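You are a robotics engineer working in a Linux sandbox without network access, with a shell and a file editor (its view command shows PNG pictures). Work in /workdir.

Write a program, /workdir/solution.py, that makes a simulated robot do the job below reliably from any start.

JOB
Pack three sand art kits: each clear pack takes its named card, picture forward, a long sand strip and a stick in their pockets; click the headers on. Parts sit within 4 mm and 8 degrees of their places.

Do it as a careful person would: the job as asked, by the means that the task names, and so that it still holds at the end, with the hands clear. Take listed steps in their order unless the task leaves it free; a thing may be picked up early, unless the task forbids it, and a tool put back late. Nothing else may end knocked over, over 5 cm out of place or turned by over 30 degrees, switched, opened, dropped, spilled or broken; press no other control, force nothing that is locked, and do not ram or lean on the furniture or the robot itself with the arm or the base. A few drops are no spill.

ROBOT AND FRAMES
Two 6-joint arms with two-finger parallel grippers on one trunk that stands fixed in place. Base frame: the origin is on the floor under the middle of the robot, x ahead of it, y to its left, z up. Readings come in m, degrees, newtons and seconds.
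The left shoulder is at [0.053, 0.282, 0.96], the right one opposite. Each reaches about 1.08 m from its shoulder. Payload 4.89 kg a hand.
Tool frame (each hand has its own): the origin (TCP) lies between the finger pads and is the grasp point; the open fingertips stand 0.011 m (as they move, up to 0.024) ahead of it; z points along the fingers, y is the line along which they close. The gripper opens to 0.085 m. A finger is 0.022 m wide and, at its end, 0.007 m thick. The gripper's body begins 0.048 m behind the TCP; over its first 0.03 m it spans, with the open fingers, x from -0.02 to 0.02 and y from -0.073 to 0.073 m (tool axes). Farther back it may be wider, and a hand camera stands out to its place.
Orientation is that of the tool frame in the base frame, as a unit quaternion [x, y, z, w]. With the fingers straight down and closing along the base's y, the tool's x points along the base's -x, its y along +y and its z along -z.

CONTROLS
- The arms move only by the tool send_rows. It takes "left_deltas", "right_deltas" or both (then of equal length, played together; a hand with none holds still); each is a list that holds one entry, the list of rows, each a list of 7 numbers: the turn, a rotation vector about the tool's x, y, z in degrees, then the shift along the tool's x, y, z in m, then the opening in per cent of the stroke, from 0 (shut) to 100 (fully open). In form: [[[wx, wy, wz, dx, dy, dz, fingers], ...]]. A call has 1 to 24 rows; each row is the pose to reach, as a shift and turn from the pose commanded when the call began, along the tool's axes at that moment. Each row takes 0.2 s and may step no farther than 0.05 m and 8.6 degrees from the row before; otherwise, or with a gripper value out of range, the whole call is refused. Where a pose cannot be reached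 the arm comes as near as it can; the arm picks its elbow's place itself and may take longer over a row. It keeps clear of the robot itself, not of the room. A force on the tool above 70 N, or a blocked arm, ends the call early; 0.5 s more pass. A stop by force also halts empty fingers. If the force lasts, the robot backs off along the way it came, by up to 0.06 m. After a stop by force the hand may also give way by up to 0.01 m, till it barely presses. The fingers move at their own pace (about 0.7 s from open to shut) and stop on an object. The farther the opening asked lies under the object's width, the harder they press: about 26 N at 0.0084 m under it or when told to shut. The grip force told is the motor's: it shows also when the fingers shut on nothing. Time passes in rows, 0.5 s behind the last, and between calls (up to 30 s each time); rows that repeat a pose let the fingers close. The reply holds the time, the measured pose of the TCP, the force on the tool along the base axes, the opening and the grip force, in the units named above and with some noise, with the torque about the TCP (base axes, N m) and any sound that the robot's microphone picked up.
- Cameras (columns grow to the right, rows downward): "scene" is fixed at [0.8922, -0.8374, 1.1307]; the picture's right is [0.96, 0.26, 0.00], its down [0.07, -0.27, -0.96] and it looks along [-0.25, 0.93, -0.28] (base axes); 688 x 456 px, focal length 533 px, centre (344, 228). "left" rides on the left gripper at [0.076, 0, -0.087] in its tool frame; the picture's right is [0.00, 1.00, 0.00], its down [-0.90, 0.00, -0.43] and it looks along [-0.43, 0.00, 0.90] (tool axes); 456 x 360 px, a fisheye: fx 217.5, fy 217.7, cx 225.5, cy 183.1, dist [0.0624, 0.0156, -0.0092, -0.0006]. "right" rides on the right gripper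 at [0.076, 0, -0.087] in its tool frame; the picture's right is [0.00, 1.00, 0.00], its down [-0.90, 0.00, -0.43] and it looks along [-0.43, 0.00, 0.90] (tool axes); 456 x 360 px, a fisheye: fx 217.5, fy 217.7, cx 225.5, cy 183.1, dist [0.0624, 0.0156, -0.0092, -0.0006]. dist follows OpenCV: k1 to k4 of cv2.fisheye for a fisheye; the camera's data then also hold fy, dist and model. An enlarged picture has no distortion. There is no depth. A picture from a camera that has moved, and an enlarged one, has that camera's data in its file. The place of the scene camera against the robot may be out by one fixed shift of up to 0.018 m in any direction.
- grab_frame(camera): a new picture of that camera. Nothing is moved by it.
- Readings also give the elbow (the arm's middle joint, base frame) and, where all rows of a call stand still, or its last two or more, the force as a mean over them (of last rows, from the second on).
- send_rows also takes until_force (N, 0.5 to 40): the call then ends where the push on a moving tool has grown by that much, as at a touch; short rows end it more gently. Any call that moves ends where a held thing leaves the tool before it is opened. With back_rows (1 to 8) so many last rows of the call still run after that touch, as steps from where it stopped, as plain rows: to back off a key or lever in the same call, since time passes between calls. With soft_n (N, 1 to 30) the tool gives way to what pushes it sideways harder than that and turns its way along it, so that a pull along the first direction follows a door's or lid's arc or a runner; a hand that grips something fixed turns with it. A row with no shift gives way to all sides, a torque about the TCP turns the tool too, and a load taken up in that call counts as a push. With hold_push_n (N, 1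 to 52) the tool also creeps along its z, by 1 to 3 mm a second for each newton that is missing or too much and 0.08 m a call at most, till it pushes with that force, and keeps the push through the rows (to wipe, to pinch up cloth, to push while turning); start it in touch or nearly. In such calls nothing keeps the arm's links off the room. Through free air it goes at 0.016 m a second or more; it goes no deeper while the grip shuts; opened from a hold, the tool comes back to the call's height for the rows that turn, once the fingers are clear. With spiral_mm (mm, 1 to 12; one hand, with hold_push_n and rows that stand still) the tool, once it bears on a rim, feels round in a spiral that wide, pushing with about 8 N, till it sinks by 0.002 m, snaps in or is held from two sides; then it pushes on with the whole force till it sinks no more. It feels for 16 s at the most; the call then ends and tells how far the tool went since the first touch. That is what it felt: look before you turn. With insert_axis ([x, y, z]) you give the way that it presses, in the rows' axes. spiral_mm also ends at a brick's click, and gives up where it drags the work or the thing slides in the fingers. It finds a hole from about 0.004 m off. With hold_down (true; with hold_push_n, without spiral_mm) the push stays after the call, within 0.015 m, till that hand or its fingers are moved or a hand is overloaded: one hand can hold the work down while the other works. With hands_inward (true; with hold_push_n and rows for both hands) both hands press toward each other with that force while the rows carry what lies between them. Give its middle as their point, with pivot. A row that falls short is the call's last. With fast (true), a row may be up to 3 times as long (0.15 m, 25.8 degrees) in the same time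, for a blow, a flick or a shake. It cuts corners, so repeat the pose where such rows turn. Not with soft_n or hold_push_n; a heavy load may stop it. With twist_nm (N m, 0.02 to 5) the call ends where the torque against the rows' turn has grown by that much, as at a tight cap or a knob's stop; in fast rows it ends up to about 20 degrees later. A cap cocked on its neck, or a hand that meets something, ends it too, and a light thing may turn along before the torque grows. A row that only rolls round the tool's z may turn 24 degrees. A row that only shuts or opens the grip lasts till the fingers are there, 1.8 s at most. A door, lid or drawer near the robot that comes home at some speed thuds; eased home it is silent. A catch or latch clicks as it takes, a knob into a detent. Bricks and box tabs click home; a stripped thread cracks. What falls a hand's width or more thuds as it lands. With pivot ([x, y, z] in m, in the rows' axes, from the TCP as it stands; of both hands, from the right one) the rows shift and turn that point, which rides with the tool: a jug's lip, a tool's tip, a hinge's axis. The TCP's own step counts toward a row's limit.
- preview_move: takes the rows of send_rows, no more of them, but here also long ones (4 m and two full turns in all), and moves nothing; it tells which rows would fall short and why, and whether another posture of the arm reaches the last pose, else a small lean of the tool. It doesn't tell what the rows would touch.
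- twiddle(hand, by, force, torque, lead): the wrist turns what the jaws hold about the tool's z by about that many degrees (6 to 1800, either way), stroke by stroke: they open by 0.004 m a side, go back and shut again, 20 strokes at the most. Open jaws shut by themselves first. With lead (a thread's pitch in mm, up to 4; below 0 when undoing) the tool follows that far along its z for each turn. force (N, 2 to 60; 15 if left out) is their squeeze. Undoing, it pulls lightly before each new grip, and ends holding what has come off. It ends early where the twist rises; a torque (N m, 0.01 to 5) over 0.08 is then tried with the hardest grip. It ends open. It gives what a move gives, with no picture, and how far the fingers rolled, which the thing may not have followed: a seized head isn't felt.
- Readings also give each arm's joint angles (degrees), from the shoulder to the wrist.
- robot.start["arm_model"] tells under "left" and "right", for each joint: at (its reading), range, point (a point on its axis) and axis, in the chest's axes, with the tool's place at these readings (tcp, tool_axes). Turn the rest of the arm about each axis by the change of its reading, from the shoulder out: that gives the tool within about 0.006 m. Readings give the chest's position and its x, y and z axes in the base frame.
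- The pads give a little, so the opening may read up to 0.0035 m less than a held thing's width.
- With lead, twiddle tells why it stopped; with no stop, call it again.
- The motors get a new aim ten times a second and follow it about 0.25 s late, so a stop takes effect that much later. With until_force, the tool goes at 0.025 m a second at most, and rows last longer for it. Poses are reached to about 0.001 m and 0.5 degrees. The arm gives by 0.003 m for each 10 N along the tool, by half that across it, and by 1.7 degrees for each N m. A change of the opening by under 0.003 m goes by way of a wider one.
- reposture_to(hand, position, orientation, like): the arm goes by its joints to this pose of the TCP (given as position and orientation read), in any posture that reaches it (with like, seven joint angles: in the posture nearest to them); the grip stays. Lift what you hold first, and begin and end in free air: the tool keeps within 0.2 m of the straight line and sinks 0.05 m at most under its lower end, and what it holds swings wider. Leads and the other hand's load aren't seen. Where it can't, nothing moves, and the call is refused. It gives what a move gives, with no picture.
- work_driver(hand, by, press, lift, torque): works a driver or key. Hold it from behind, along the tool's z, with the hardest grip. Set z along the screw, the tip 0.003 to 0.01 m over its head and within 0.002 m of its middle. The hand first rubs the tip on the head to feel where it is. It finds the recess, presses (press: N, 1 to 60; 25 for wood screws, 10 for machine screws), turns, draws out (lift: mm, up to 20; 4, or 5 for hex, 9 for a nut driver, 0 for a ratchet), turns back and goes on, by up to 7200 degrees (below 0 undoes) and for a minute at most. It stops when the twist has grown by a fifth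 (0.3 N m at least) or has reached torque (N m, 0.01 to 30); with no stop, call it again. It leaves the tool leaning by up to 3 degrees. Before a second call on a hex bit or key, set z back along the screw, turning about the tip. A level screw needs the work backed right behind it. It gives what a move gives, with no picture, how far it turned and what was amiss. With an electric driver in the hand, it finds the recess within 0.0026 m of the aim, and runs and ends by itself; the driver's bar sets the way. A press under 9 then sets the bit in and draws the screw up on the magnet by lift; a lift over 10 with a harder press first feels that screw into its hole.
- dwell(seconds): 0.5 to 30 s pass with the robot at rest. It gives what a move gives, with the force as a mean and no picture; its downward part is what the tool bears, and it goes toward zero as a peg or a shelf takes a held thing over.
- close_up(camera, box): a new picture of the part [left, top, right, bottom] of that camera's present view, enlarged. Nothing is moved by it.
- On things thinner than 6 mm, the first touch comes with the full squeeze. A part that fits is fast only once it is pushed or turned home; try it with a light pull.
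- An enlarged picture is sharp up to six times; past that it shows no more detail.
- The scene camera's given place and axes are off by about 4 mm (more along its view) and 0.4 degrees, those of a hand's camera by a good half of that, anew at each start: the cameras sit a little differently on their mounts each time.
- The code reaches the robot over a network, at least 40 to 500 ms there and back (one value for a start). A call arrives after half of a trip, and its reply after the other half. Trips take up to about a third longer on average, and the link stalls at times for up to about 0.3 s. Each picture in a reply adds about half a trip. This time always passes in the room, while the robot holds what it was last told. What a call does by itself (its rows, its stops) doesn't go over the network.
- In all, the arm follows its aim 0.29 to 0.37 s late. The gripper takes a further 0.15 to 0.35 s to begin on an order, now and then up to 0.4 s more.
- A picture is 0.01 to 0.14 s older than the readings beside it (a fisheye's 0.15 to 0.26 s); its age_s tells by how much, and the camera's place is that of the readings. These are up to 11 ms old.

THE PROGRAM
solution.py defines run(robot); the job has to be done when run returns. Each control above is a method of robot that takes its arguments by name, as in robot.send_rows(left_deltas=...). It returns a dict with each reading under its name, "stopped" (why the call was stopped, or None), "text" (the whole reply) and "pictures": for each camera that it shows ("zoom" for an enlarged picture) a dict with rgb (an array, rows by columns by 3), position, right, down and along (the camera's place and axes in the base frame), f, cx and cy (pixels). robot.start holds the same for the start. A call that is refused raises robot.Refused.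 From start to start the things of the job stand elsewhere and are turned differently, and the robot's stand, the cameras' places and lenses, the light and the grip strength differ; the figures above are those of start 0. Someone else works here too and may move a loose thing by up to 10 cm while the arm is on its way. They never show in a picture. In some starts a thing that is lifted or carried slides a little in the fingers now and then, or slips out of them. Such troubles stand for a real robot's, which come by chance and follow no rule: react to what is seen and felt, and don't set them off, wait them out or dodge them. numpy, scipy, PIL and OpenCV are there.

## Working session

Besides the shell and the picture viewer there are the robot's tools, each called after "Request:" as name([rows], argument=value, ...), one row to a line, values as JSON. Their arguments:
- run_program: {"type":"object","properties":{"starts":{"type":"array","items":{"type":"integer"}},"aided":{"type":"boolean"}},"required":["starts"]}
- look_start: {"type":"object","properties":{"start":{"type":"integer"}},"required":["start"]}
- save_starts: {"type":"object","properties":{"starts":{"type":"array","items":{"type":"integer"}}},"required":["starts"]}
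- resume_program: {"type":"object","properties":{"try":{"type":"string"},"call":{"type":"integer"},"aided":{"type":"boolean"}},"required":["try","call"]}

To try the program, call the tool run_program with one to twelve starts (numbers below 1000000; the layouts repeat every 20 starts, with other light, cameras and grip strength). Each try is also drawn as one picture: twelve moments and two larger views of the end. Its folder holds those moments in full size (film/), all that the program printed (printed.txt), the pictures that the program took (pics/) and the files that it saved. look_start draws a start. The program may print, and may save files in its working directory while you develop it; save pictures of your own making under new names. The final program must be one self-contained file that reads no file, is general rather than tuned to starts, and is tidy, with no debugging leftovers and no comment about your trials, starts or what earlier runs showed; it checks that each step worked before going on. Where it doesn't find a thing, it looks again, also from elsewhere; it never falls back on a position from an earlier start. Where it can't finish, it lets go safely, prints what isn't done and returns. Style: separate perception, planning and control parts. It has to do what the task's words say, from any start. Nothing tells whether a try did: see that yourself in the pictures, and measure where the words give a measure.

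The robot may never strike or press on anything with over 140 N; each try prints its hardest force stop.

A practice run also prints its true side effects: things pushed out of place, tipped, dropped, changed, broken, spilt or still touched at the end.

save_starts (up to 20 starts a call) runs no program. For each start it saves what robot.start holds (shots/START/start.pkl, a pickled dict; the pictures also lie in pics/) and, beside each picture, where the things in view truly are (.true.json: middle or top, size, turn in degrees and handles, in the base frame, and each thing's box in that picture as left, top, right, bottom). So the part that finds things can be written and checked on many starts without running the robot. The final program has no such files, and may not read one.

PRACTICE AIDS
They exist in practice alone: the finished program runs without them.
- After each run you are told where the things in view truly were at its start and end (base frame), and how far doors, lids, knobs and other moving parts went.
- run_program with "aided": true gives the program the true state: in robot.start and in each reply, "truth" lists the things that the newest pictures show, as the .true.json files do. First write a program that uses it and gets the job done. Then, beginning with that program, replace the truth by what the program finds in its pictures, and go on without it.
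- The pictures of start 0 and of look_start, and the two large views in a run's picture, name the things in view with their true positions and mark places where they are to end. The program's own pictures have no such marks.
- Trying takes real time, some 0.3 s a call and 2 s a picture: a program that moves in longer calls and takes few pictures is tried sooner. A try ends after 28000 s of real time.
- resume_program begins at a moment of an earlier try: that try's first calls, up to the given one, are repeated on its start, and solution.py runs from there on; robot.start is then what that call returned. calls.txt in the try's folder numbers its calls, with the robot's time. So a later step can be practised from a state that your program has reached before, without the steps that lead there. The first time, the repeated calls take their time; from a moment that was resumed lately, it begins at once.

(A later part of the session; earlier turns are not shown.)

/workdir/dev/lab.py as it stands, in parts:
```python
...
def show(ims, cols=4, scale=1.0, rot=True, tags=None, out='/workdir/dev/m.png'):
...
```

```bash
cd /workdir/dev; cat src/3_control.py
```

```text
# ======================================================================================
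# Control
# ======================================================================================


class Stuck(Exception):
    """A step cannot be finished."""


class Dropped(Exception):
    """The part is no longer between the fingers."""

    def __init__(self, where):
        self.where = where      # about where it left them


class Arm:
    """One arm with its gripper and its camera."""

    ROW_SHIFT, ROW_TURN, ROWS = 40.0, 7.0, 22

    def __init__(self, robot, side):
        self.robot, self.side = robot, side
        self.sign = 1 if side == 'left' else -1
        self.opening = STROKE
        self.mount, self.balance = MOUNT, np.ones(3)
        self.snapped = False
        self.read(robot.start)

    def read(self, reply):
        turn = Rotation.from_quat(reply[self.side + '_orientation']).as_matrix()
        self.pose = Pose(np.array(reply[self.side + '_position']) * 1000, turn)
        self.width = reply[self.side + '_gripper_width'] * 1000
        self.force = np.array(reply[self.side + '_wrist_force'])
        self.stopped = reply['stopped']
        self.snapped |= 'snap' in reply['text']

    def send(self, steps, openings=None, **options):
        """Play poses that are given in the hand's own frame."""
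        rows = [[*map(float, turn_of(step.R)), *map(float, step.p / 1000), 100 * opening / STROKE]
                for step, opening in zip(steps, openings or itertools.repeat(self.opening))]
        self.read(self.robot.send_rows(**{self.side + '_deltas': [rows]}, **options))

    def move(self, *goals, pace=ROW_SHIFT):
        """Go through the goals in straight lines. Tells whether the last one was reached."""
        path = []
        for start, goal in zip((self.pose,) + goals, goals):
            path += route(start, goal, self.sign, pace, self.ROW_TURN) + [goal]
        while path:
            rows, path = path[:self.ROWS], path[self.ROWS:]
            self.send([self.pose.inv() @ row for row in rows + rows[-1:]])
            if self.stopped or not near(self.pose, rows[-1], 7, 1.4):
                return False
        return True

    def settle(self, goal, tip):
        """Creep up on a pose until a point that rides with the hand is in place.

        The joints move in small jumps, so each further try is content with a little less.
        """
        if not near(self.pose, goal, 4, 1.5) and not self.move(goal, pace=10):
            return
        for tolerance in np.linspace(0.3, 0.8, 7):
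            miss = (self.pose @ tip).p - (goal @ tip).p
            if np.all(np.abs(miss) < (tolerance, tolerance, 1.0)) and near(self.pose, goal, 2.5, 0.4):
                return
            self.send([place(*(0.8 * (self.pose.inv() @ goal).coords()))] * 2)
            if self.stopped:
                return

    def press(self, shift, force, pace):
        """Move straight by the shift, but stop at a touch. Tells whether the way was free."""
        count = int(np.clip(np.ceil(np.linalg.norm(shift) / pace), 1, self.ROWS))
        self.send([Pose(self.pose.R.T @ shift * k / count) for k in range(1, count + 1)], until_force=force)
        return not self.stopped

    def grip(self, opening):
        self.opening = opening
        self.send([Pose()] * 2)

    def scrape_shut(self, opening, push):
        """Close the fingers while their tips bear on what lies under the part."""
        self.send([Pose()] * 10, [self.opening] * 6 + [opening] * 4, hold_push_n=push)
        self.opening = opening

    def wipe(self, shift):
        """Move sideways by the shift while the fingertips bear lightly on what is under them."""
        count = int(np.clip(np.linalg.norm(shift) / 2.5, 4, self.ROWS))
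        self.send([Pose(self.pose.R.T @ shift * max(k, 0) / count) for k in range(-1, count + 1)],
                  hold_push_n=4, until_force=15)

    def take(self, pick, beyond=0, slack=3, pace=6):
        """From the hover go in as far as the grasp, or beyond it up to a touch, and grip. Tells whether the part is held."""
        free = self.press(pick.grasp.back(-beyond).p - self.pose.p, force=5, pace=pace)
        if not free and (pick.grasp.inv() @ self.pose.p)[2] < -slack:
            return False
        opening = pick.width - 4 if pick.width > STROKE / 2 else 0      # a card's edges take only a light grip
        if free or not beyond:
            self.grip(opening)
        else:
            self.scrape_shut(opening, push=5 if 4 < pick.width < STROKE / 2 else 12)
        if self.holds(pick.width):
            return True
        self.grip(pick.opening)
        return False

    def holds(self, width):
        """Whether a thing of that width is between the shut fingers."""
        reading, least, most = self.width, max(0.5 * width, width - 2.8), width + 2.5
        if not least + 0.4 < reading < most:
            reading = np.median([self.wait() for _ in range(3)])
        return least < reading < most

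    def wait(self):
        self.read(self.robot.dwell(seconds=0.5))
        return self.width

    def view(self, picture):
        axes = np.c_[picture['right'], picture['down'], picture['along']]
        tool = Pose(self.pose.p, Rotation.from_matrix(axes @ MOUNT.R.T).as_matrix())
        return View(picture, tool, self.mount, self.balance)

    def look(self):
        return self.view(self.robot.grab_frame(camera=self.side)['pictures'][self.side])

    def look_at(self, points):
        """An enlarged picture that takes in the points."""
        lens = View(self.robot.start['pictures'][self.side], self.pose, self.mount, self.balance)
        return self.view(self.robot.close_up(camera=self.side, box=lens.square_around(points))['pictures']['zoom'])


class Packer:
    """The job, step by step. One hand carries a part while the other watches the pack from the front."""

    NUDGES = ((0, 0), (0, 0), (-1, 0), (1, 0), (0, 1.2), (0, -1.2), (-2, 0), (1.6, 0))

    def __init__(self, robot):
        self.left, self.right = Arm(robot, 'left'), Arm(robot, 'right')
        self.stand = self.pack = self.names = None
        self.waiting = {kind: {} for kind in KINDS}     # the parts last seen standing: {name or number: pose}
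        self.block = None       # the block that holds strips and sticks
        self.rails = []         # the rails of the card rack
        self.done = set()       # (kind, index of the pack)
        self.load = {}          # arm -> the pick of the part that it holds
        self.lost_at = {}       # kind -> about where such a part last went astray
        self.vain = dict.fromkeys(KINDS, 0)     # searches that found nothing
        self.tried = []         # where grasps have been tried since the last slide
        self.slid = []          # where slides have begun
        self.leeway = 0.5       # the room that a sliding hand leaves; it grows each time the hand is stopped short

    # ---------------------------------------------------------------------- getting about

    def travel(self, arm, goal):
        """Go to a pose by a way that passes over everything on the counter."""
        if near(arm.pose, goal, 4, 1):
            return True
        height = self.stand.p[2] + 185 if self.stand else 0
        corners = [pose.raised(height - pose.p[2]) for pose in (arm.pose, goal) if pose.p[2] < height - 10]
        return arm.move(*corners, goal)

    def park(self, arm):
        arm.opening = STROKE
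        self.travel(arm, parking(arm.sign))

    def other(self, arm):
        return self.left if arm is self.right else self.right

    def carrier(self, kind):
        return self.left if kind is CARD else self.right

    def missing(self, kind):
        """The packs that are ready for a part of this kind; a header goes only on a pack that is full."""
        first = KINDS[:-1] if kind is HEADER else ()
        return [i for i in range(3) if (kind, i) not in self.done and all((other, i) in self.done for other in first)]

    # ---------------------------------------------------------------------- looking

    def find_stand(self):
        """Find the stand, read its labels and check both cameras against their own fingers."""
        arms = self.left, self.right
        for turn in range(len(overviews(1))):
            views = []
            for arm in arms:
                self.travel(arm, overviews(arm.sign)[turn])
                if turn == 0:
                    arm.balance = white_balance(arm.look())
                views.append(arm.look())
                self.park(arm)
            for rough in spot_stand(views)[:2]:
                sights = [self.inspect_stand(arm, rough) for arm in arms]
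                if all(sights) and sights[0][1] == sights[1][1]:
                    self.stand = place(*np.mean([stand.coords() for stand, _ in sights], axis=0))
                    self.pack, self.names = self.stand @ PACK_IN_STAND, sights[0][1]
                    return
        raise Stuck('the stand with its three labels was not found')

    def inspect_stand(self, arm, rough):
        sight = None
        tools = [viewpoint(rough @ (-20, 0, 0), 340, elevation, rough.coords()[5]) for elevation in (55, 68, 42)]
        for tool in (tool for tool in tools if within_reach(tool, arm.sign)):
            self.travel(arm, tool)
            mount = camera_mount(arm.look_at(arm.pose @ lattice((-14, 14), (-56, 56), (-28, 14))), arm.width)
            arm.mount = mount or arm.mount
            view = arm.look_at(rough @ lattice((-35, 0), (-150, 150), (-25, 0)))
            stand = measure_stand(view, rough)
            names = stand and name_prints([label_ink(view, stand, y) for y in PACK_OFFSETS], LABEL_PRINTS)
            sight = (stand, names) if names else sight
            if mount and names:
                break
        self.park(arm)
        return sight

    def survey(self, arm, kind, turn):
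        """Look for the waiting parts of a kind; each turn looks from somewhere else."""
        count = 3 - sum(k is kind for k, _ in self.done)
        self.park(self.other(arm))
        arm.opening = STROKE
        if kind is STICK and self.block and turn % 2 == 0:
            return self.inspect_rack(arm, kind, self.block @ (0, -30, 0), turn, count)
        self.travel(arm, overviews(arm.sign)[turn % 4])
        view = arm.look()
        roughs = spot_parts([view], kind, self.stand)
        roughs = [rough for rough in roughs if in_sight(view, rough @ lattice(0, 0, 20), self.fixtures())]
        if kind is HEADER:
            found = []
            for rough in roughs[:count + 2]:
                header = len(found) < count and self.inspect_header(arm, rough)
                if header and all(np.linalg.norm(header.p - other.p) > 15 for other in found):
                    found.append(header)
            return dict(enumerate(found))
        if not roughs:
            return {}
        group = [rough.p for rough in roughs[:count] if np.linalg.norm(rough.p - roughs[0].p) < 250]
        return self.inspect_rack(arm, kind, np.mean(group, axis=0), turn, count)

    def inspect_header(self, arm, rough):
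        view = arm.look_at(rough @ lattice((-35, 35), (-70, 70), (0, 50)))
        return measure_header(view, rough, self.fixtures() + [(arm.pose, corners) for corners in finger_boxes(arm.width)])

    def inspect_rack(self, arm, kind, centre, turn, count):
        """Measure the cards, strips or sticks that stand about the centre from two sides."""
        distance, elevation, azimuths, half = (330, 28, (15, 45), 135) if kind is CARD else (280, 25, (-35, 30), 100)
        target = centre + (0, 0, 0.6 * kind.height)
        views = []
        for azimuth in azimuths:
            self.travel(arm, viewpoint(target, distance, elevation + 4 * (turn % 4), azimuth + self.stand.coords()[5]))
            views.append(arm.look_at(target + lattice((-0.6 * half, 0.6 * half), (-0.8 * half, 0.8 * half), (-40, 40))))
        roughs = spot_parts(views, kind, self.stand, centre[:2], (150, 150), 1.5 if kind is STICK else 3)
        parts = measure_parts(views, kind, roughs)[:count]
        if kind is CARD:
            names = name_prints([unit(sum(card_ink(view, card) for view in views)) for card in parts], CARD_PRINTS)
            self.rails = self.rails or [place(*card.p, yaw=card.coords()[5]) for card in parts]
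            return dict(zip(names or (), parts))
        if kind is STRIP and parts:
            self.block = self.block or place(*np.mean([part.coords() for part in parts], axis=0))
        return dict(enumerate(parts))

    def look_for_strays(self, kind, spot, reach, doubt):
        """Look down at a spot from three sides. Gives the views and the parts that are there, but not in a pack."""
        arm = self.left if spot[1] > 0 else self.right
        self.park(self.other(arm))
        arm.opening, half, views = STROKE, reach + 0.45 * kind.height, []
        for tool in vantage_points(spot, arm.sign, self.obstacles(), self.vain[kind]):
            self.travel(arm, tool)
            views.append(arm.look_at(spot + lattice((-half, half), (-half, half), (0, 0.5 * reach))))
        places = [(self.pack, PACKS, 0.5)] + [(*thing, 2) for thing in self.headers_on()]
        roughs = len(views) > 1 and spot_fallen(views, kind, spot, reach, doubt + 0.1 * self.vain[kind], self.stand.p[2] - STAND_HEIGHT)
        return views, [rough for rough in roughs or () if not any(lies_within(rough @ kind.core, *where) for where in places)
                       and not lines_up_with(views, rough @ kind.core, self.stand, LABEL_MARGIN)]

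    def search(self, kind):
        """Search the counter for a part that is not where such parts stand. Gives its pose and the views of it, or None."""
        for spot in search_spots(self.stand, self.lost_at.get(kind, self.stand.p)):
            for glimpse in self.look_for_strays(kind, spot, 85, 0.18)[1][:2]:
                views, roughs = self.look_for_strays(kind, glimpse @ kind.middle, 30, 0)
                part = roughs and measure_fallen(views, kind, roughs[0])
                if part:
                    self.lost_at[kind] = part @ kind.middle
                    return part, views
        return None

    # ---------------------------------------------------------------------- fetching

    def headers_on(self):
        return [(pocket_pose(self.pack, k, i, k.pocket[2]), b) for k, i in self.done if k is HEADER for b in k.boxes]

    def fixtures(self):
        """The stand, the packs with the headers that are on, the block and the rails, each as pose and box."""
        things = [(self.stand, STAND), (self.pack, PACKS)] + ([(self.block, BLOCK)] if self.block else [])
        if len(self.rails) == 3:
            things.append((place(*np.mean([rail.coords() for rail in self.rails], axis=0)), BOARD))
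        return things + self.headers_on() + [(rail, RAIL) for rail in self.rails]

    def obstacles(self, taken=None):
        """What a hand has to keep clear of, but for the header that it takes."""
        headers = [(pose, b) for pose in self.waiting[HEADER].values() if pose is not taken for b in HEADER.boxes]
< truncated lines 299-377 >
...e
        held = above.tool.inv() @ measure_across(above, kind, above.tool @ held)
        goal = pocket_pose(self.pack, kind, index, 3, *nudge)
        for _ in range(3):
            arm.settle(goal @ held.inv(), held)
            self.check_hold(arm)
            held = self.sight_along(arm, kind, index, held)
            if not held:
                return None
            _, along, height, roll, _, _ = (goal.inv() @ arm.pose @ held).coords()
            if abs(along) < 0.7 and abs(height) < 1.5 and abs(roll) < 0.8:
                break
        return held

    def depth(self, arm, held):
        return -(self.pack.inv() @ arm.pose @ held).p[2]

    def sink(self, arm, held, depth, force, pace):
        """Lower the part along the pack until its foot is that deep or it meets that force. Gives the depth."""
        arm.press(self.pack.R @ (0, 0, self.depth(arm, held) - depth), force, pace)
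        self.check_hold(arm)
        return self.depth(arm, held)

    def enter(self, arm, kind, held):
        """Lower a lined-up part as far as the fingers can take it. Tells whether it went in."""
        if kind is HEADER:
            depth = self.sink(arm, held, 11, force=8, pace=1.5)
            if depth > 3 and not arm.snapped:
                depth = self.sink(arm, held, 16, force=18, pace=1.0)
            return arm.snapped or depth > 8
        fingertips = (held.inv() @ lattice((-11, 11), 0, FINGER_REACH))[:, 2].min()
        return (self.sink(arm, held, 9, force=3, pace=1.5) > 4
                and self.sink(arm, held, fingertips - 4, force=6, pace=4) > fingertips - 12)

    def insert(self, arm, kind, index, held):
        """Put the held part into its pocket, or click the header on. Tells whether that worked."""
        for nudge in self.NUDGES:
            seen = self.line_up(arm, kind, index, held, nudge)
            if seen:
                held = seen
                if self.enter(arm, kind, held):
                    return True
                self.carry(arm, self.risen(arm, self.depth(arm, held) + 10), pace=8)
        return False

    def risen(self, arm, height):
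        return Pose(arm.pose.p + self.pack.R @ (0, 0, height), arm.pose.R)

    def let_go(self, arm):
        arm.grip(min(self.load.pop(arm).width + 12, STROKE))

    def put_back(self, arm):
        """Set the held part down where it came from."""
        pick = self.load[arm]
        self.park(self.other(arm))
        if arm.pose.p[2] > pick.way[0].p[2] + 10:
            self.travel(arm, pick.way[-1])
        for nudge in self.NUDGES:
            arm.move(Pose(pick.way[0].p + (*nudge, 0), pick.grasp.R), pace=15)
            arm.press(pick.grasp.p - pick.way[0].p, force=4, pace=3)
            if arm.pose.p[2] < pick.grasp.p[2] + 12:
                break
        self.let_go(arm)
        arm.move(pick.way[0], pace=15)

    def push_home(self, arm, kind, index):
        """Press a part that stands proud down with the shut fingertips."""
        arm.grip(0)
        above = arm.pose
        home = pushing_pose(self.pack, kind, index, above)
        arm.move(Pose((*home.p[:2], above.p[2]), above.R))
        arm.press(home.p - arm.pose.p - (0, 0, 7 if kind is HEADER else 0), force=20 if kind is HEADER else 4, pace=2.5)
        arm.move(above, pace=15)

    def make_sure(self, arm, kind, index, let_go=True):
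        """See whether a part sits right in a pack and note it; one that stands proud is pushed home."""
        seat, watcher = pocket_pose(self.pack, kind, index, kind.pocket[2]), self.other(arm)
        middle = (0, PACK_OFFSETS[index], 0)
        for elevation in (0, 12):
            self.travel(watcher, front_viewpoint(self.pack, index, elevation=elevation))
            front = watcher.look_at(self.pack @ (lattice(0, (-62, 62), (-105, 45)) + middle))
            seen = is_in_place(front, kind, seat)
            if kind is CARD:    # from the front, one that slipped and leans on the pack looks the same
                above = arm.look_at(self.pack @ (lattice((-15, 15), (-48, 48), 0) + middle))
                seen = card_shows_in_mouth(above, seat) or (seen and let_go)
            proud = sticks_out(front, kind, seat) and not (kind is HEADER and (arm.snapped or elevation))
            if seen and not proud:
                self.done.add((kind, index))
                return True
            if not (proud or let_go):
                break
            if elevation == 0:
                self.push_home(arm, kind, index)
        return False

    def deliver(self, arm, kind, index, pick, way):
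        """Take a grasped part along the way to its pack and leave it there."""
        self.load[arm], arm.snapped = pick, False
        try:
            for goal, pace in way:
                self.carry(arm, goal, pace=pace)
            if not self.insert(arm, kind, index, pick.hold.inv()):
                return self.put_back(arm)
        except Dropped as drop:
            self.lost_at[kind] = drop.where
            return self.after_drop(arm, kind, index, pick)
        self.let_go(arm)
        arm.move(self.risen(arm, 50), pace=15)
        if not self.make_sure(arm, kind, index):
            self.waiting[kind] = {}

    # ---------------------------------------------------------------------- recovering

    def after_drop(self, arm, kind, index, pick):
        """A part that slipped out over its pack may have gone in: look."""
        self.waiting[kind] = {}
        x, y, z = self.pack.inv() @ arm.pose @ pick.hold.inv().p
        if abs(x) < 30 and abs(y - PACK_OFFSETS[index]) < PITCH / 2 and z > kind.pocket[2] - 10:
            arm.grip(pick.opening)
            arm.move(self.risen(arm, 50), pace=15)
            self.make_sure(arm, kind, index, let_go=False)

    def around_stray(self, kind):
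        """What a hand has to keep clear of when it goes for a fallen part."""
        sticks_stand = self.block and len(self.missing(STICK)) > (kind is STICK)
        return self.obstacles() + ([(self.block, ROW_OF_STICKS)] if sticks_stand else [])

    def slide(self, kind, part):
        """Slide a fallen part to a freer place with the shut fingertips. Tells whether there was a way to try."""
        setting = self.stand, self.meeting_place()[2], self.around_stray(kind), self.leeway, self.slid[-4:]
        plans = {arm: plan for arm in (self.left, self.right) if (plan := plan_slide(kind, part, arm.sign, *setting))}
        if not plans:
            self.leeway, self.slid = 0.5, []
            return False
        arm = max(plans, key=lambda arm: plans[arm][0] + 0.005 * arm.sign * part.p[1])
        _, touch, shift = plans[arm]
        self.park(self.other(arm))
        self.leeway, self.tried = self.leeway + 2.5, []
        self.slid.append(touch.grasp.p)
        if self.hover(arm, touch):
            arm.settle(touch.hover, Pose())
            if not arm.press(touch.grasp.back(-12).p - arm.pose.p, force=3, pace=1.5) and near(arm.pose, touch.grasp, 15, 3):
                arm.wipe(shift)
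                self.lost_at[kind], self.leeway = self.lost_at[kind] + shift, 0.5
            arm.move(arm.pose.back(30), pace=10)
        return True

    def choose_pinch(self, kind, part):
        """The hand and the pinch that suit a fallen part best; a pinch that failed before comes last."""
        def cost(option):
            arm, pick = option
            repeats = sum(np.linalg.norm(pick.grasp.p - tried) < 8 for tried in self.tried)
            return pick.cost + 30 * repeats - 0.02 * arm.sign * part.p[1]

        options = [(arm, pick) for arm in (self.left, self.right)
                   for pick in plan_pinches(kind, part, arm.sign, self.meeting_place()[2], self.around_stray(kind))]
        goals = self.goals(kind, self.missing(kind)[0])
        return next(((arm, pick) for arm, pick in sorted(options, key=cost)
                     if plan_handover(kind, self.meeting_place(), pick, arm.sign, goals)), (None, None))

    def meeting_place(self):
        return self.stand @ (35, 0, 240)

    def identify(self, arm, pinch):
        """Hold a pinched card up and read it. Gives its pack and the pinch in its true frame, or None."""
        watcher = self.other(arm)
        for azimuth in (55, 70, 40):
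            showing, watching = showing_poses(self.meeting_place(), arm.sign, azimuth)
            self.carry(arm, showing)
            self.travel(watcher, watching)
            card = arm.pose @ pinch.hold.inv()
            reading = read_card([hand.look_at(card @ lattice(0, (-48, 48), (-10, 128))) for hand in (arm, watcher)], card)
            self.park(watcher)
            if reading and self.names.index(reading[0]) in self.missing(CARD):
                return self.names.index(reading[0]), replace(pinch, hold=reading[1].inv() @ arm.pose)
        return None

    def hand_over(self, giver, kind, index, pinch):
        """Pass a pinched part to the other hand, which takes it by the top. Gives that hand's pick, or None."""
        taker = self.other(giver)
        plan = plan_handover(kind, self.meeting_place(), pinch, giver.sign, self.goals(kind, index))
        if not (plan and self.carry(giver, plan[0])):
            return None
        pick = plan[1].moved(giver.pose @ plan[0].inv())
        taker.opening = pick.opening
        for aside in (0, 5, -5):
            attempt = pick.moved(Pose(aside * pick.grasp.R[:, 1]))
            if taker.move(pick.way[0], attempt.hover) and taker.take(attempt, pace=3):
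                self.load[taker] = pick
                self.let_go(giver)
                giver.move(giver.pose.back(90), pace=20)
                self.park(giver)
                return pick
            taker.move(pick.way[0], pace=20)
            self.check_hold(giver)
        return None

    def pinch_up(self, arm, kind, pinch):
        """Lift a fallen part, pass it on and deliver it; if it cannot be passed on, lay it down again."""
        self.park(self.other(arm))
        self.tried.append(pinch.grasp.p)
        if self.hover(arm, pinch):
            arm.settle(pinch.hover, Pose())
            if arm.take(pinch, beyond=1 if kind is HEADER else 7, slack=8, pace=1.5):
                self.load[arm] = pinch
        try:
            if arm in self.load:
                self.carry(arm, lift_off(pinch, self.around_stray(kind)), pace=6)
                self.carry(arm, pinch.way[1], pace=25)
                known = self.identify(arm, pinch) if kind is CARD else (self.missing(kind)[0], pinch)
                pick = known and self.hand_over(arm, kind, *known)
                if pick:
                    rest = Pose(pinch.grasp @ (0, 0, FINGER_REACH), self.stand.R) @ pick.hold
                    above = Pose((*rest.p[:2], pick.way[-1].p[2]), rest.R)
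                    return self.deliver(self.other(arm), kind, known[0], replace(pick, grasp=rest, way=(above, above)),
                                        [(pick.way[-1], 30)])
                self.put_back(arm)
            arm.move(*pinch.way, pace=20)
        except Dropped as drop:
            self.lost_at[kind] = drop.where
            self.park(self.other(arm))

    def pack_upright(self, kind, part, views):
        """A stray part that is still nearly upright may be taken as usual. Tells whether that was tried."""
        key, index = 0, self.missing(kind)[0]
        if kind is CARD:
            key, part = read_card(views, part) or (None, part)
            index = self.names.index(key) if key else None
        self.waiting[kind] = {key: part}
        tried = part.R[2, 2] > 0.75 and index in self.missing(kind) and self.pack_standing(kind, index)
        if tried and self.waiting[kind]:        # the close look has put its pose right
            self.pack_standing(kind, index)
        self.waiting[kind] = {}
        return tried

    def recover(self, kind):
        """Look for a stray part and try once to pack it. Tells whether there was anything to try."""
        self.waiting[HEADER] = self.survey(self.right, HEADER, 0) if kind is not HEADER else {}
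        found = self.search(kind)
        if not found:
            self.vain[kind] += 1
            return False
        part, views = found
        tries = sum(np.linalg.norm((tried - part @ kind.middle)[:2]) < 55 for tried in self.tried)
        if tries % 3 == 2 and self.slide(kind, part) or self.pack_upright(kind, part, views):
            return True
        arm, pinch = self.choose_pinch(kind, part)
        if not pinch:
            return self.slide(kind, part)
        self.pinch_up(arm, kind, pinch)
        return True

    # ---------------------------------------------------------------------- the job

    def pack_standing(self, kind, index):
        """Try once to bring a waiting part into a pack. Tells whether there was one to try."""
        arm = self.carrier(kind)
        self.park(self.other(arm))
        key, planned = self.choose(kind, index)
        pick = planned and self.fetch(arm, kind, key, planned)
        if pick:
            way = way_in_front(Pose(self.pack.p, self.stand.R), kind, index, pick, arm.sign, self.headroom())
            self.deliver(arm, kind, index, pick, zip(way, (10, *[Arm.ROW_SHIFT] * 3)))
        return bool(planned)

    def pack_part(self, kind, index, round_):
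        """Bring a standing part into one pack; where it is missed or lost, look for it again."""
        looks = tries = 0
        while (kind, index) not in self.done and tries < 4:
            if self.pack_standing(kind, index):
                looks, tries = 0, tries + 1
            elif looks < 2:
                self.waiting[kind] = self.survey(self.carrier(kind), kind, looks * (round_ + 1))
                looks += 1
            else:
                return

    def work(self):
        """Cards, strips and sticks, then the headers. Later rounds go back to whatever is still missing."""
        self.find_stand()
        for round_ in range(4):
            for kind in KINDS if round_ else KINDS[:-1]:
                for index in self.missing(kind):
                    self.pack_part(kind, index, round_)
                for _ in range(6):
                    if not (self.missing(kind) and self.vain[kind] < 2 and self.recover(kind)):
                        break

    def finish(self):
        """Put down what is still held, draw the hands back and tell what is not done."""
        for kind, index in itertools.product(KINDS, range(3)):
            if (kind, index) not in self.done:
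                print(f'Not done: the {kind.name} of pack {index + 1} from the left.')
        for arm in list(self.load):
            self.put_back(arm)
        self.park(self.right)
        if self.pack:
            self.travel(self.left, front_viewpoint(self.pack, 1, distance=340, elevation=15))


def run(robot):
    packer = Packer(robot)
    try:
        packer.work()
    except (Stuck, robot.Refused) as trouble:
        print(f'Stopped: {trouble}')
    packer.finish()
```

```bash
cd /workdir/dev; sed -n 296,382p src/3_control.py; ls ../runs/051_start138/pics | head -50; grep -n "def is_in_place" -A45 src/1_perception.py
```

```text
    def obstacles(self, taken=None):
        """What a hand has to keep clear of, but for the header that it takes."""
        headers = [(pose, b) for pose in self.waiting[HEADER].values() if pose is not taken for b in HEADER.boxes]
        return [(self.stand, COUNTER)] + self.fixtures() + headers

    def headroom(self):
        """How high over the rims a part is carried."""
        return 50 if self.headers_on() else 25

    def goals(self, kind, index):
        return waiting_pose(self.pack, kind, index), pocket_pose(self.pack, kind, index, 0)

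    def choose(self, kind, index):
        """The waiting part that suits the pack best, with the way to pick it."""
        sign, height = self.carrier(kind).sign, self.pack.p[2] + self.headroom()
        picks = [(key, pick) for key, part in self.waiting[kind].items() if kind is not CARD or key == self.names[index]
                 if (pick := plan_pick(kind, part, sign, self.goals(kind, index), height, self.obstacles(part)))]
        return min(picks, key=lambda item: item[1].cost + item[1].grasp.p[0] / 100, default=(None, None))

    def hover(self, arm, pick):
        arm.opening = pick.opening
        return self.travel(arm, pick.way[-1]) and arm.move(*pick.way[-2::-1], pick.hover)

    def fetch(self, arm, kind, key, pick):
        """Grasp a waiting part. Gives the pick as it was made, or None if the hand stayed empty."""
        expected = found = self.waiting[kind].pop(key)
        if not self.hover(arm, pick):
            return None
        if kind is HEADER:      # headers stand loose: see from close by that this one is still there
            found = self.inspect_header(arm, expected)
        if found and near(found, expected, 6, 4):
            pick = pick.moved(found @ expected.inv())
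            if (found is expected or arm.move(pick.hover)) and arm.take(pick):
                return pick
            self.tried.append(pick.grasp.p)
        elif found:
            self.waiting[kind][key] = found
        if key not in self.waiting[kind]:
            self.waiting[kind] = {}
        arm.move(pick.way[0], pace=15)
        self.travel(arm, pick.way[-1])
        return None

    # ---------------------------------------------------------------------- inserting

    def check_hold(self, arm, behind=0):
        if not arm.holds(self.load[arm].width):
            del self.load[arm]
            raise Dropped(arm.pose.p + behind)

    def carry(self, arm, *goals, **options):
        """Move with a part in hand and see that it is still there. Tells whether the goal was reached."""
        start = arm.pose.p
        arrived = arm.move(*goals, **options)
        self.check_hold(arm, unit(start - arm.pose.p) * min(140, np.linalg.norm(start - arm.pose.p)))
        return arrived

    def sight_along(self, arm, kind, index, held):
        """The part's pose in the hand as the watching hand sees it against the rim, or None."""
        watcher = self.other(arm)
        view = watcher.look_at(self.pack @ (lattice(0, (-62, 62), (-32, 88)) + (0, PACK_OFFSETS[index], 0)))
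        rim = measure_rim(view, self.pack)
        part = rim and measure_along(view, kind, rim @ self.pack.inv() @ arm.pose @ held)
        return part and arm.pose.inv() @ self.pack @ rim.inv() @ part

    def line_up(self, arm, kind, index, held, nudge):
        """Measure pack and part and bring the part's foot just over its pocket. Gives its pose in the hand, or None."""
        waiting = waiting_pose(self.pack, kind, index) @ held.inv()
        looking = raised_to_look(self.pack, waiting, arm.sign)
        self.carry(arm, looking)
        self.travel(self.other(arm), front_viewpoint(self.pack, index))
        edge = self.pack @ lattice(9, PACK_OFFSETS[index] + arm.sign * np.array((95, -45)), 0)
        above = arm.look_at(np.r_[edge, arm.pose @ held @ lattice((-20, 20), 0, (0, 0.5 * kind.height))])
        pack = measure_pack(above, self.stand, [i for i in range(3) if (HEADER, i) not in self.done])
        if looking is not waiting:
            self.carry(arm, waiting)
        if not pack:
            return None
        self.pack = with_lean(pack, self.stand)
        held = self.sight_along(arm, kind, index, held)
        if not held:
            return None
        held = above.tool.inv() @ measure_across(above, kind, above.tool @ held)
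        goal = pocket_pose(self.pack, kind, index, 3, *nudge)
        for _ in range(3):
            arm.settle(goal @ held.inv(), held)
            self.check_hold(arm)
000_left.json
000_left.png
000_right.json
000_right.png
000_scene.json
000_scene.png
002_left.json
002_left.png
003_left.json
003_left.png
007_right.json
007_right.png
008_right.json
008_right.png
012_zoom.json
012_zoom.png
013_zoom.json
013_zoom.png
017_zoom.json
017_zoom.png
018_zoom.json
018_zoom.png
023_left.json
023_left.png
025_zoom.json
025_zoom.png
028_zoom.json
028_zoom.png
044_zoom.json
044_zoom.png
045_zoom.json
045_zoom.png
055_zoom.json
055_zoom.png
062_zoom.json
062_zoom.png
063_zoom.json
063_zoom.png
079_zoom.json
079_zoom.png
080_zoom.json
080_zoom.png
085_zoom.json
085_zoom.png
091_zoom.json
091_zoom.png
092_zoom.json
092_zoom.png
107_zoom.json
107_zoom.png
419:def is_in_place(front, kind, seat):
420-    """Whether a part shows at its place in a pack."""
421-    if kind is CARD:
422-        return front.share(PALE_LIME, seat @ lattice(0, range(-18, 1, 3), range(35, 100, 4))).mean() > 0.5
423-    if kind is STRIP:
424-        return np.mean([front.share(test, seat @ points).mean() for test, weight, points in kind.probes if weight > 0]) > 0.5
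425-    if kind is STICK:
426-        return best_line(front, PALE_BAMBOO, seat, lattice(0, 0, range(45, 80, 3)), (0, 1, 0)) > 0.6
427-    seen, support = fit([front], kind.boxes, seat, (0, 4, 6, 6, 0, 0), kind.colour)
428-    return support > 0.4 and near(seen, seat, 2.5, 1.5)
429-
430-
431-def sticks_out(front, kind, seat):
432-    """Whether the top of a part shows over the rim."""
433-    over_rim = lattice(0, 0, np.arange(1.5, 4, 0.5) - kind.pocket[2] + 10 * (kind is HEADER))
434-    return best_line(front, PURPLE if kind is STRIP else kind.colour, seat, over_rim, (0, 1, 0)) > 0.5
```

View /workdir/runs/051_start138/film.png

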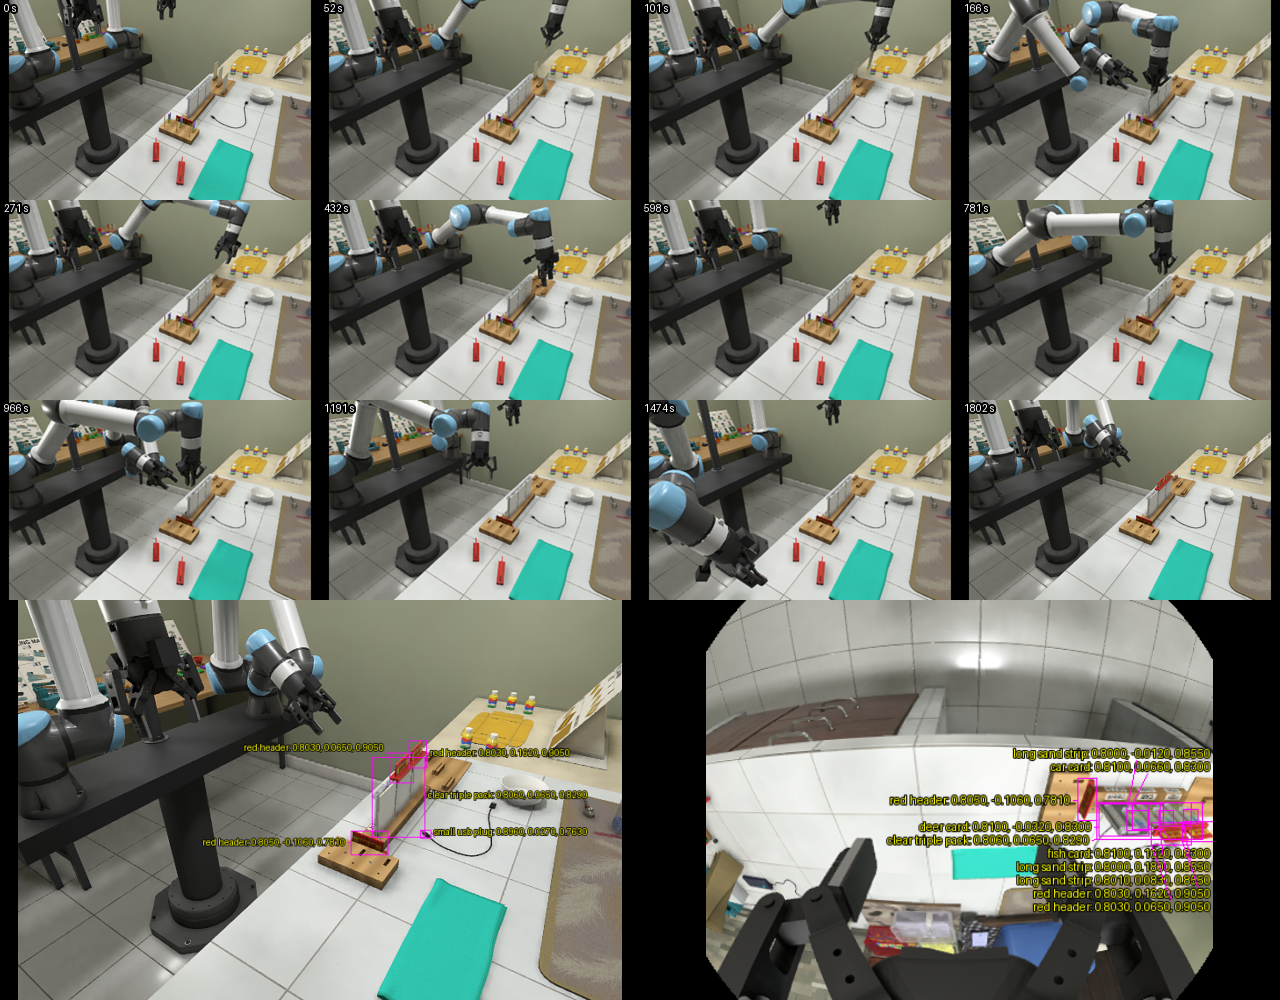

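```bash
cd /workdir/dev; ls ../runs/051_start138/pics/*.png | sed -n 20,36p; grep -n "def card_shows_in_mouth" -A14 src/1_perception.py; grep -n "PALE_LIME\|^LIME\|^def colour\|def share" -A3 src/*.py | head -80; grep -n "class View" -A75 src/1_perception.py; grep -n "def front_viewpoint" -A14 src/2_planning.py; cat lab.py | head -60
```

```text
../runs/051_start138/pics/079_zoom.png
../runs/051_start138/pics/080_zoom.png
../runs/051_start138/pics/085_zoom.png
../runs/051_start138/pics/091_zoom.png
../runs/051_start138/pics/092_zoom.png
../runs/051_start138/pics/107_zoom.png
../runs/051_start138/pics/109_zoom.png
../runs/051_start138/pics/111_zoom.png
../runs/051_start138/pics/118_zoom.png
../runs/051_start138/pics/119_zoom.png
../runs/051_start138/pics/127_zoom.png
../runs/051_start138/pics/128_zoom.png
../runs/051_start138/pics/131_left.png
../runs/051_start138/pics/134_left.png
../runs/051_start138/pics/137_right.png
../runs/051_start138/pics/138_zoom.png
../runs/051_start138/pics/139_zoom.png
415:def card_shows_in_mouth(above, seat):
416-    return best_line(above, PALE_LIME, seat, lattice(0, range(-30, 31, 3), CARD.height), (1, 0, 0)) > 0.6
417-
418-
419-def is_in_place(front, kind, seat):
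420-    """Whether a part shows at its place in a pack."""
421-    if kind is CARD:
422-        return front.share(PALE_LIME, seat @ lattice(0, range(-18, 1, 3), range(35, 100, 4))).mean() > 0.5
423-    if kind is STRIP:
424-        return np.mean([front.share(test, seat @ points).mean() for test, weight, points in kind.probes if weight > 0]) > 0.5
425-    if kind is STICK:
426-        return best_line(front, PALE_BAMBOO, seat, lattice(0, 0, range(45, 80, 3)), (0, 1, 0)) > 0.6
427-    seen, support = fit([front], kind.boxes, seat, (0, 4, 6, 6, 0, 0), kind.colour)
428-    return support > 0.4 and near(seen, seat, 2.5, 1.5)
429-
src/0_geometry.py:131:LIME = hues(59, 9, 0.38, 0.62)
src/0_geometry.py-132-RED = hues(0, 11, 0.36)
src/0_geometry.py-133-HEADER_COLOURS = either(RED, hues(28, 24, 0.64))
src/0_geometry.py-134-PURPLE, BLUE, GREEN = hues(277, 22, 0.3), hues(222, 18, 0.35), hues(120, 28, 0.3)
--
src/0_geometry.py:138:PALE_LIME, PALE_BAMBOO = hues(59, 11, 0.22, 0.7), hues(35, 9, 0.25, 0.75)      # inside a pack, or in the lamps' glare
src/0_geometry.py:139:EITHER_FACE = either(PALE_LIME, cream)
src/0_geometry.py-140-
src/0_geometry.py-141-
src/0_geometry.py-142-@dataclass(frozen=True, eq=False)
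--
src/1_perception.py:45:    def share(self, test, points):
src/1_perception.py-46-        """How well each of the points passes a colour test."""
src/1_perception.py-47-        pixels = self.project(points)
src/1_perception.py-48-        columns, rows = np.moveaxis(np.clip(pixels.round(), 0, self.size - 1).astype(int), -1, 0)
--
src/1_perception.py:416:    return best_line(above, PALE_LIME, seat, lattice(0, range(-30, 31, 3), CARD.height), (1, 0, 0)) > 0.6
src/1_perception.py-417-
src/1_perception.py-418-
src/1_perception.py-419-def is_in_place(front, kind, seat):
--
src/1_perception.py:422:        return front.share(PALE_LIME, seat @ lattice(0, range(-18, 1, 3), range(35, 100, 4))).mean() > 0.5
src/1_perception.py-423-    if kind is STRIP:
src/1_perception.py-424-        return np.mean([front.share(test, seat @ points).mean() for test, weight, points in kind.probes if weight > 0]) > 0.5
src/1_perception.py-425-    if kind is STICK:
8:class View:
9-    """A picture with the pose of the hand and of the camera that took it."""
10-
11-    def __init__(self, picture, tool, mount, balance):
12-        self.picture, self.tool, self.camera = picture, tool, tool @ mount
13-        self.rgb = (picture['rgb'] * balance).astype(np.float32)
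14-        self.size = np.array(self.rgb.shape[1::-1])
15-        self.maps = {}
16-
17-    def project(self, points):
18-        """Pixel indices (column, row) of points in the base frame."""
19-        lens, local = self.picture, self.camera.inv() @ points
20-        if lens.get('model') == 'fisheye':
21-            radius = np.maximum(np.hypot(local[..., :1], local[..., 1:2]), 1e-9)
22-            angle = np.arctan2(radius, local[..., 2:])
23-            flat = local[..., :2] / radius * angle * np.polyval([*lens['dist'][::-1], 1], angle ** 2)
24-        else:
25-            flat = local[..., :2] / np.maximum(local[..., 2:], 1e-3)
26-        return flat * (lens['f'], lens.get('fy', lens['f'])) + (lens['cx'] - 0.5, lens['cy'] - 0.5)
27-
28-    def square_around(self, points):
29-        """The smallest square of this picture that holds the points, as close_up takes it."""
30-        pixels = self.project(points)
31-        low, high = pixels.min(0), pixels.max(0)
32-        side = int(np.clip((high - low).max(), 76, self.size.min()))
33-        corner = np.clip((low + high - side) / 2, 0, self.size - side).astype(int)
34-        return [int(v) for v in (*corner, *(corner + side))]
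35-
36-    def holds(self, pixels):
37-        return ((pixels > 2) & (pixels < self.size - 3)).all(-1)
38-
39-    def colour_map(self, test):
40-        if test not in self.maps:
41-            hsv = cv2.cvtColor(cv2.GaussianBlur(self.rgb / 255, (0, 0), 0.6), cv2.COLOR_RGB2HSV)
42-            self.maps[test] = test(*cv2.split(hsv)).astype(np.float32)
43-        return self.maps[test]
44-
45-    def share(self, test, points):
46-        """How well each of the points passes a colour test."""
47-        pixels = self.project(points)
48-        columns, rows = np.moveaxis(np.clip(pixels.round(), 0, self.size - 1).astype(int), -1, 0)
49-        return self.colour_map(test)[rows, columns] * self.holds(pixels)
50-
51-
52-def sample(image, pixels):
53-    return cv2.remap(image, pixels.astype(np.float32), None, cv2.INTER_LINEAR, borderMode=cv2.BORDER_REPLICATE)
54-
55-
56-def white_balance(view):
57-    """Gains that make the grey and white parts of a wide picture neutral."""
58-    pixels = view.picture['rgb'].reshape(-1, 3).astype(float)
59-    pixels = pixels[(pixels.min(1) > 70) & (pixels.max(1) < 245)]
60-    gains = np.ones(3)
61-    for limit in (0.25, 0.12, 0.08, 0.08):
62-        balanced = pixels * gains
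63-        grey = pixels[np.ptp(balanced, axis=1) < limit * balanced.max(1)]
64-        if len(grey) > 500:
65-            gains = np.median(grey[:, 1:2] / grey, axis=0)
66-    return gains
67-
68-
69-def scan(views, probes, spots, yaws, least=0.45):
70-    """Rough poses, best first, at which a pattern of colour probes fits the views.
71-
72-    Only those spots are tried at which the middle of the first probe has its colour.
73-    """
74-    test, _, points = probes[0]
75-    likely = spots[np.max([v.share(test, spots + points.mean(0)) for v in views], axis=0) > 0.2]
76-    found = []
77-    for yaw in yaws:
78-        turn = place(yaw=yaw)
79-        score = sum(weight * view.share(colour, likely[:, None] + turn @ offsets).mean(1)
80-                    for view in views for colour, weight, offsets in probes) / (2 * len(views))
81-        found += [(s - 1e-3 * abs(yaw), Pose(p, turn.R)) for s, p in zip(score[score > least], likely[score > least])]
82-    body = np.concatenate([offsets for _, weight, offsets in probes if weight > 0])
83-    claimed = [np.zeros(view.size[::-1], np.float32) for view in views]
178:def front_viewpoint(pack, index, distance=225, elevation=0):
179-    return viewpoint(pack @ (0, PACK_OFFSETS[index], -7), distance, elevation, pack.coords()[5])
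180-
181-
182-def pushing_pose(pack, kind, index, tool):
183-    """Where a shut hand, turned as it is, has its lower fingertip corner on the top of a part that is home."""
184-    top = pocket_pose(pack, kind, index, max(kind.pocket[2] + kind.height, 0)).p
185-    corners = lattice((-11, 11), 0, FINGER_REACH) @ tool.R.T
186-    return Pose(top - corners[np.argmin(corners[:, 2])], tool.R)
187-
188-
189-def with_lean(pack, stand):
190-    """The pack's pose with the lean that goes with the place of its rim."""
191-    coords = (stand.inv() @ pack).coords()
192-    rocked = np.degrees((coords[0] - PACK_IN_STAND.p[0]) / PACK_ROCK_RADIUS)
import pickle, glob, json, sys, os
exec(''.join(open(f).read() for f in sorted(glob.glob('/workdir/dev/src/*.py'))))
np.set_printoptions(precision=2, suppress=True, linewidth=170)
def unplain(o):
    if isinstance(o, dict) and o.get('_') == 'View':
        pic = dict(o['pic'], rgb=cv2.imdecode(np.frombuffer(o['png'], np.uint8), 1))
        tool = unplain(o['tool'])
        return View(pic, tool, tool.inv() @ unplain(o['camera']), o['balance'])
    if isinstance(o, dict) and o.get('_') == 'Pose': return Pose(o['p'], o['R'])
    if isinstance(o, dict) and o.get('_') == 'Kind': return globals()[o['name'].upper()]
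    if isinstance(o, dict) and o.get('_') == 'data': return globals()[o['cls']](**unplain(o['f']))
    if isinstance(o, (list, tuple)): return type(o)(unplain(x) for x in o)
    if isinstance(o, dict): return {k: unplain(v) for k, v in o.items()}
    return o
def runs(*pats):
    out = []
    for p in pats: out += sorted(glob.glob(f'/workdir/runs/{p}*/log.pkl'))
    return [os.path.dirname(f) for f in out]
def startno(d): return int(d.split('start')[-1])
def load(d, *names):
    return [(n, unplain(a), unplain(o)) for n, a, o in pickle.load(open(d + '/log.pkl', 'rb')) if not names or n in names]
def truth(n):
    T = {}
    for c in ['scene', 'left', 'right']:
        for t in json.load(open(f'/workdir/shots/{n % 20}/pics/000_{c}.true.json'))['things']: T[(t['name'], tuple(t['centre']))] = t
    return list(T.values())
def img(v): return np.ascontiguousarray(np.clip(v.rgb, 0, 255).astype(np.uint8)[:, :, ::-1])
def dots(im, v, P, col=(0, 0, 255), r=0):
    for q in v.project(np.atleast_2d(P)):
        if abs(q).max() < 5000: cv2.circle(im, (int(round(q[0])), int(round(q[1]))), r, col, -1)
    return im
def show(ims, cols=4, scale=1.0, rot=True, tags=None, out='/workdir/dev/m.png'):
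    ims = [img(i) if isinstance(i, View) else i for i in ims]
    ims = [np.ascontiguousarray(i[::-1, ::-1]) if rot else i for i in ims]
    ims = [cv2.resize(i, None, fx=scale, fy=scale, interpolation=cv2.INTER_AREA if scale < 1 else cv2.INTER_CUBIC) for i in ims]
    ims = [cv2.cvtColor(i, cv2.COLOR_GRAY2BGR) if i.ndim == 2 else i for i in ims]
    h = max(i.shape[0] for i in ims); w = max(i.shape[1] for i in ims)
    M = np.zeros((-(-len(ims) // cols) * h, cols * w, 3), np.uint8)
    for k, im in enumerate(ims):
        if tags: cv2.putText(im, str(tags[k]), (3, 13), 0, 0.45, (255, 0, 255), 1)
        y, x = k // cols * h, k % cols * w
        M[y:y + im.shape[0], x:x + im.shape[1]] = im
    cv2.imwrite(out, M)
```

```bash
cd /workdir/dev; cat > v138.py <<'E'
from lab import *
d='/workdir/runs/051_start138/pics/'
n=['062','063','091','092','107','109','111','118','119','127','128']
show([cv2.imread(d+k+'_zoom.png') for k in n],cols=4,scale=0.7,tags=n)
E
python v138.py; cat ../runs/051_start138/pics/118_zoom.json; grep -n "def best_line" -A12 src/1_perception.py; sed -n 105,141p src/0_geometry.py
```

```text
{"position": [0.5839, -0.0304, 0.8859], "right": [0.0007, 1.0, -0.0027], "down": [0.0022, 0.0027, 1.0], "along": [1.0, -0.0007, -0.0022], "f": 666.0, "cx": 233.0, "cy": 300.4, "age_s": 0.189}409:def best_line(view, test, pose, line, direction):
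410-    """The greatest share of a colour along a line of points that may be a little off in one direction."""
411-    shifts = np.arange(-3.5, 3.6, 0.25)[:, None, None] * direction
412-    return view.share(test, pose @ (line + shifts)).mean(1).max()
413-
414-
415-def card_shows_in_mouth(above, seat):
416-    return best_line(above, PALE_LIME, seat, lattice(0, range(-30, 31, 3), CARD.height), (1, 0, 0)) > 0.6
417-
418-
419-def is_in_place(front, kind, seat):
420-    """Whether a part shows at its place in a pack."""
421-    if kind is CARD:
    return lambda *hsv: np.max([test(*hsv) for test in tests], axis=0)


def other_than(test):
    return lambda *hsv: 1 - test(*hsv)


def pale(hue, saturation, value):
    return ramp(saturation, 0.36, 0.22) * ramp(value, 0.22, 0.36)


def cream(hue, saturation, value):
    """The back of a card: a shade warmer than the white around it."""
    warmth = saturation * np.cos(np.radians(hue - 47))
    white = np.percentile(np.append(warmth[(saturation < 0.2) & (value > 0.4)], 0), 25)
    return ramp(warmth - white, 0.025, 0.05) * ramp(saturation, 0.3, 0.2) * ramp(value, 0.2, 0.3)


def sliver(hue, saturation, value):
    """A thin line of bamboo, even against wood."""
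    ridge = cv2.morphologyEx(saturation * value, cv2.MORPH_TOPHAT, cv2.getStructuringElement(cv2.MORPH_ELLIPSE, (13, 13)))
    return ramp(ridge, 0.02, 0.08) * hues(36, 9, 0.3, 0.7)(hue, saturation, value)


WOOD = hues(33, 8, 0.36, 0.62)
BAMBOO = hues(36, 7, 0.38, 0.68)
LIME = hues(59, 9, 0.38, 0.62)
RED = hues(0, 11, 0.36)
HEADER_COLOURS = either(RED, hues(28, 24, 0.64))
PURPLE, BLUE, GREEN = hues(277, 22, 0.3), hues(222, 18, 0.35), hues(120, 28, 0.3)
YELLOW, PINK = hues(51, 7, 0.58), hues(353, 12, 0.4)
SAND_COLOURS = either(PURPLE, BLUE, GREEN, YELLOW, PINK)
NOT_WOOD = other_than(WOOD)
PALE_LIME, PALE_BAMBOO = hues(59, 11, 0.22, 0.7), hues(35, 9, 0.25, 0.75)      # inside a pack, or in the lamps' glare
EITHER_FACE = either(PALE_LIME, cream)
```

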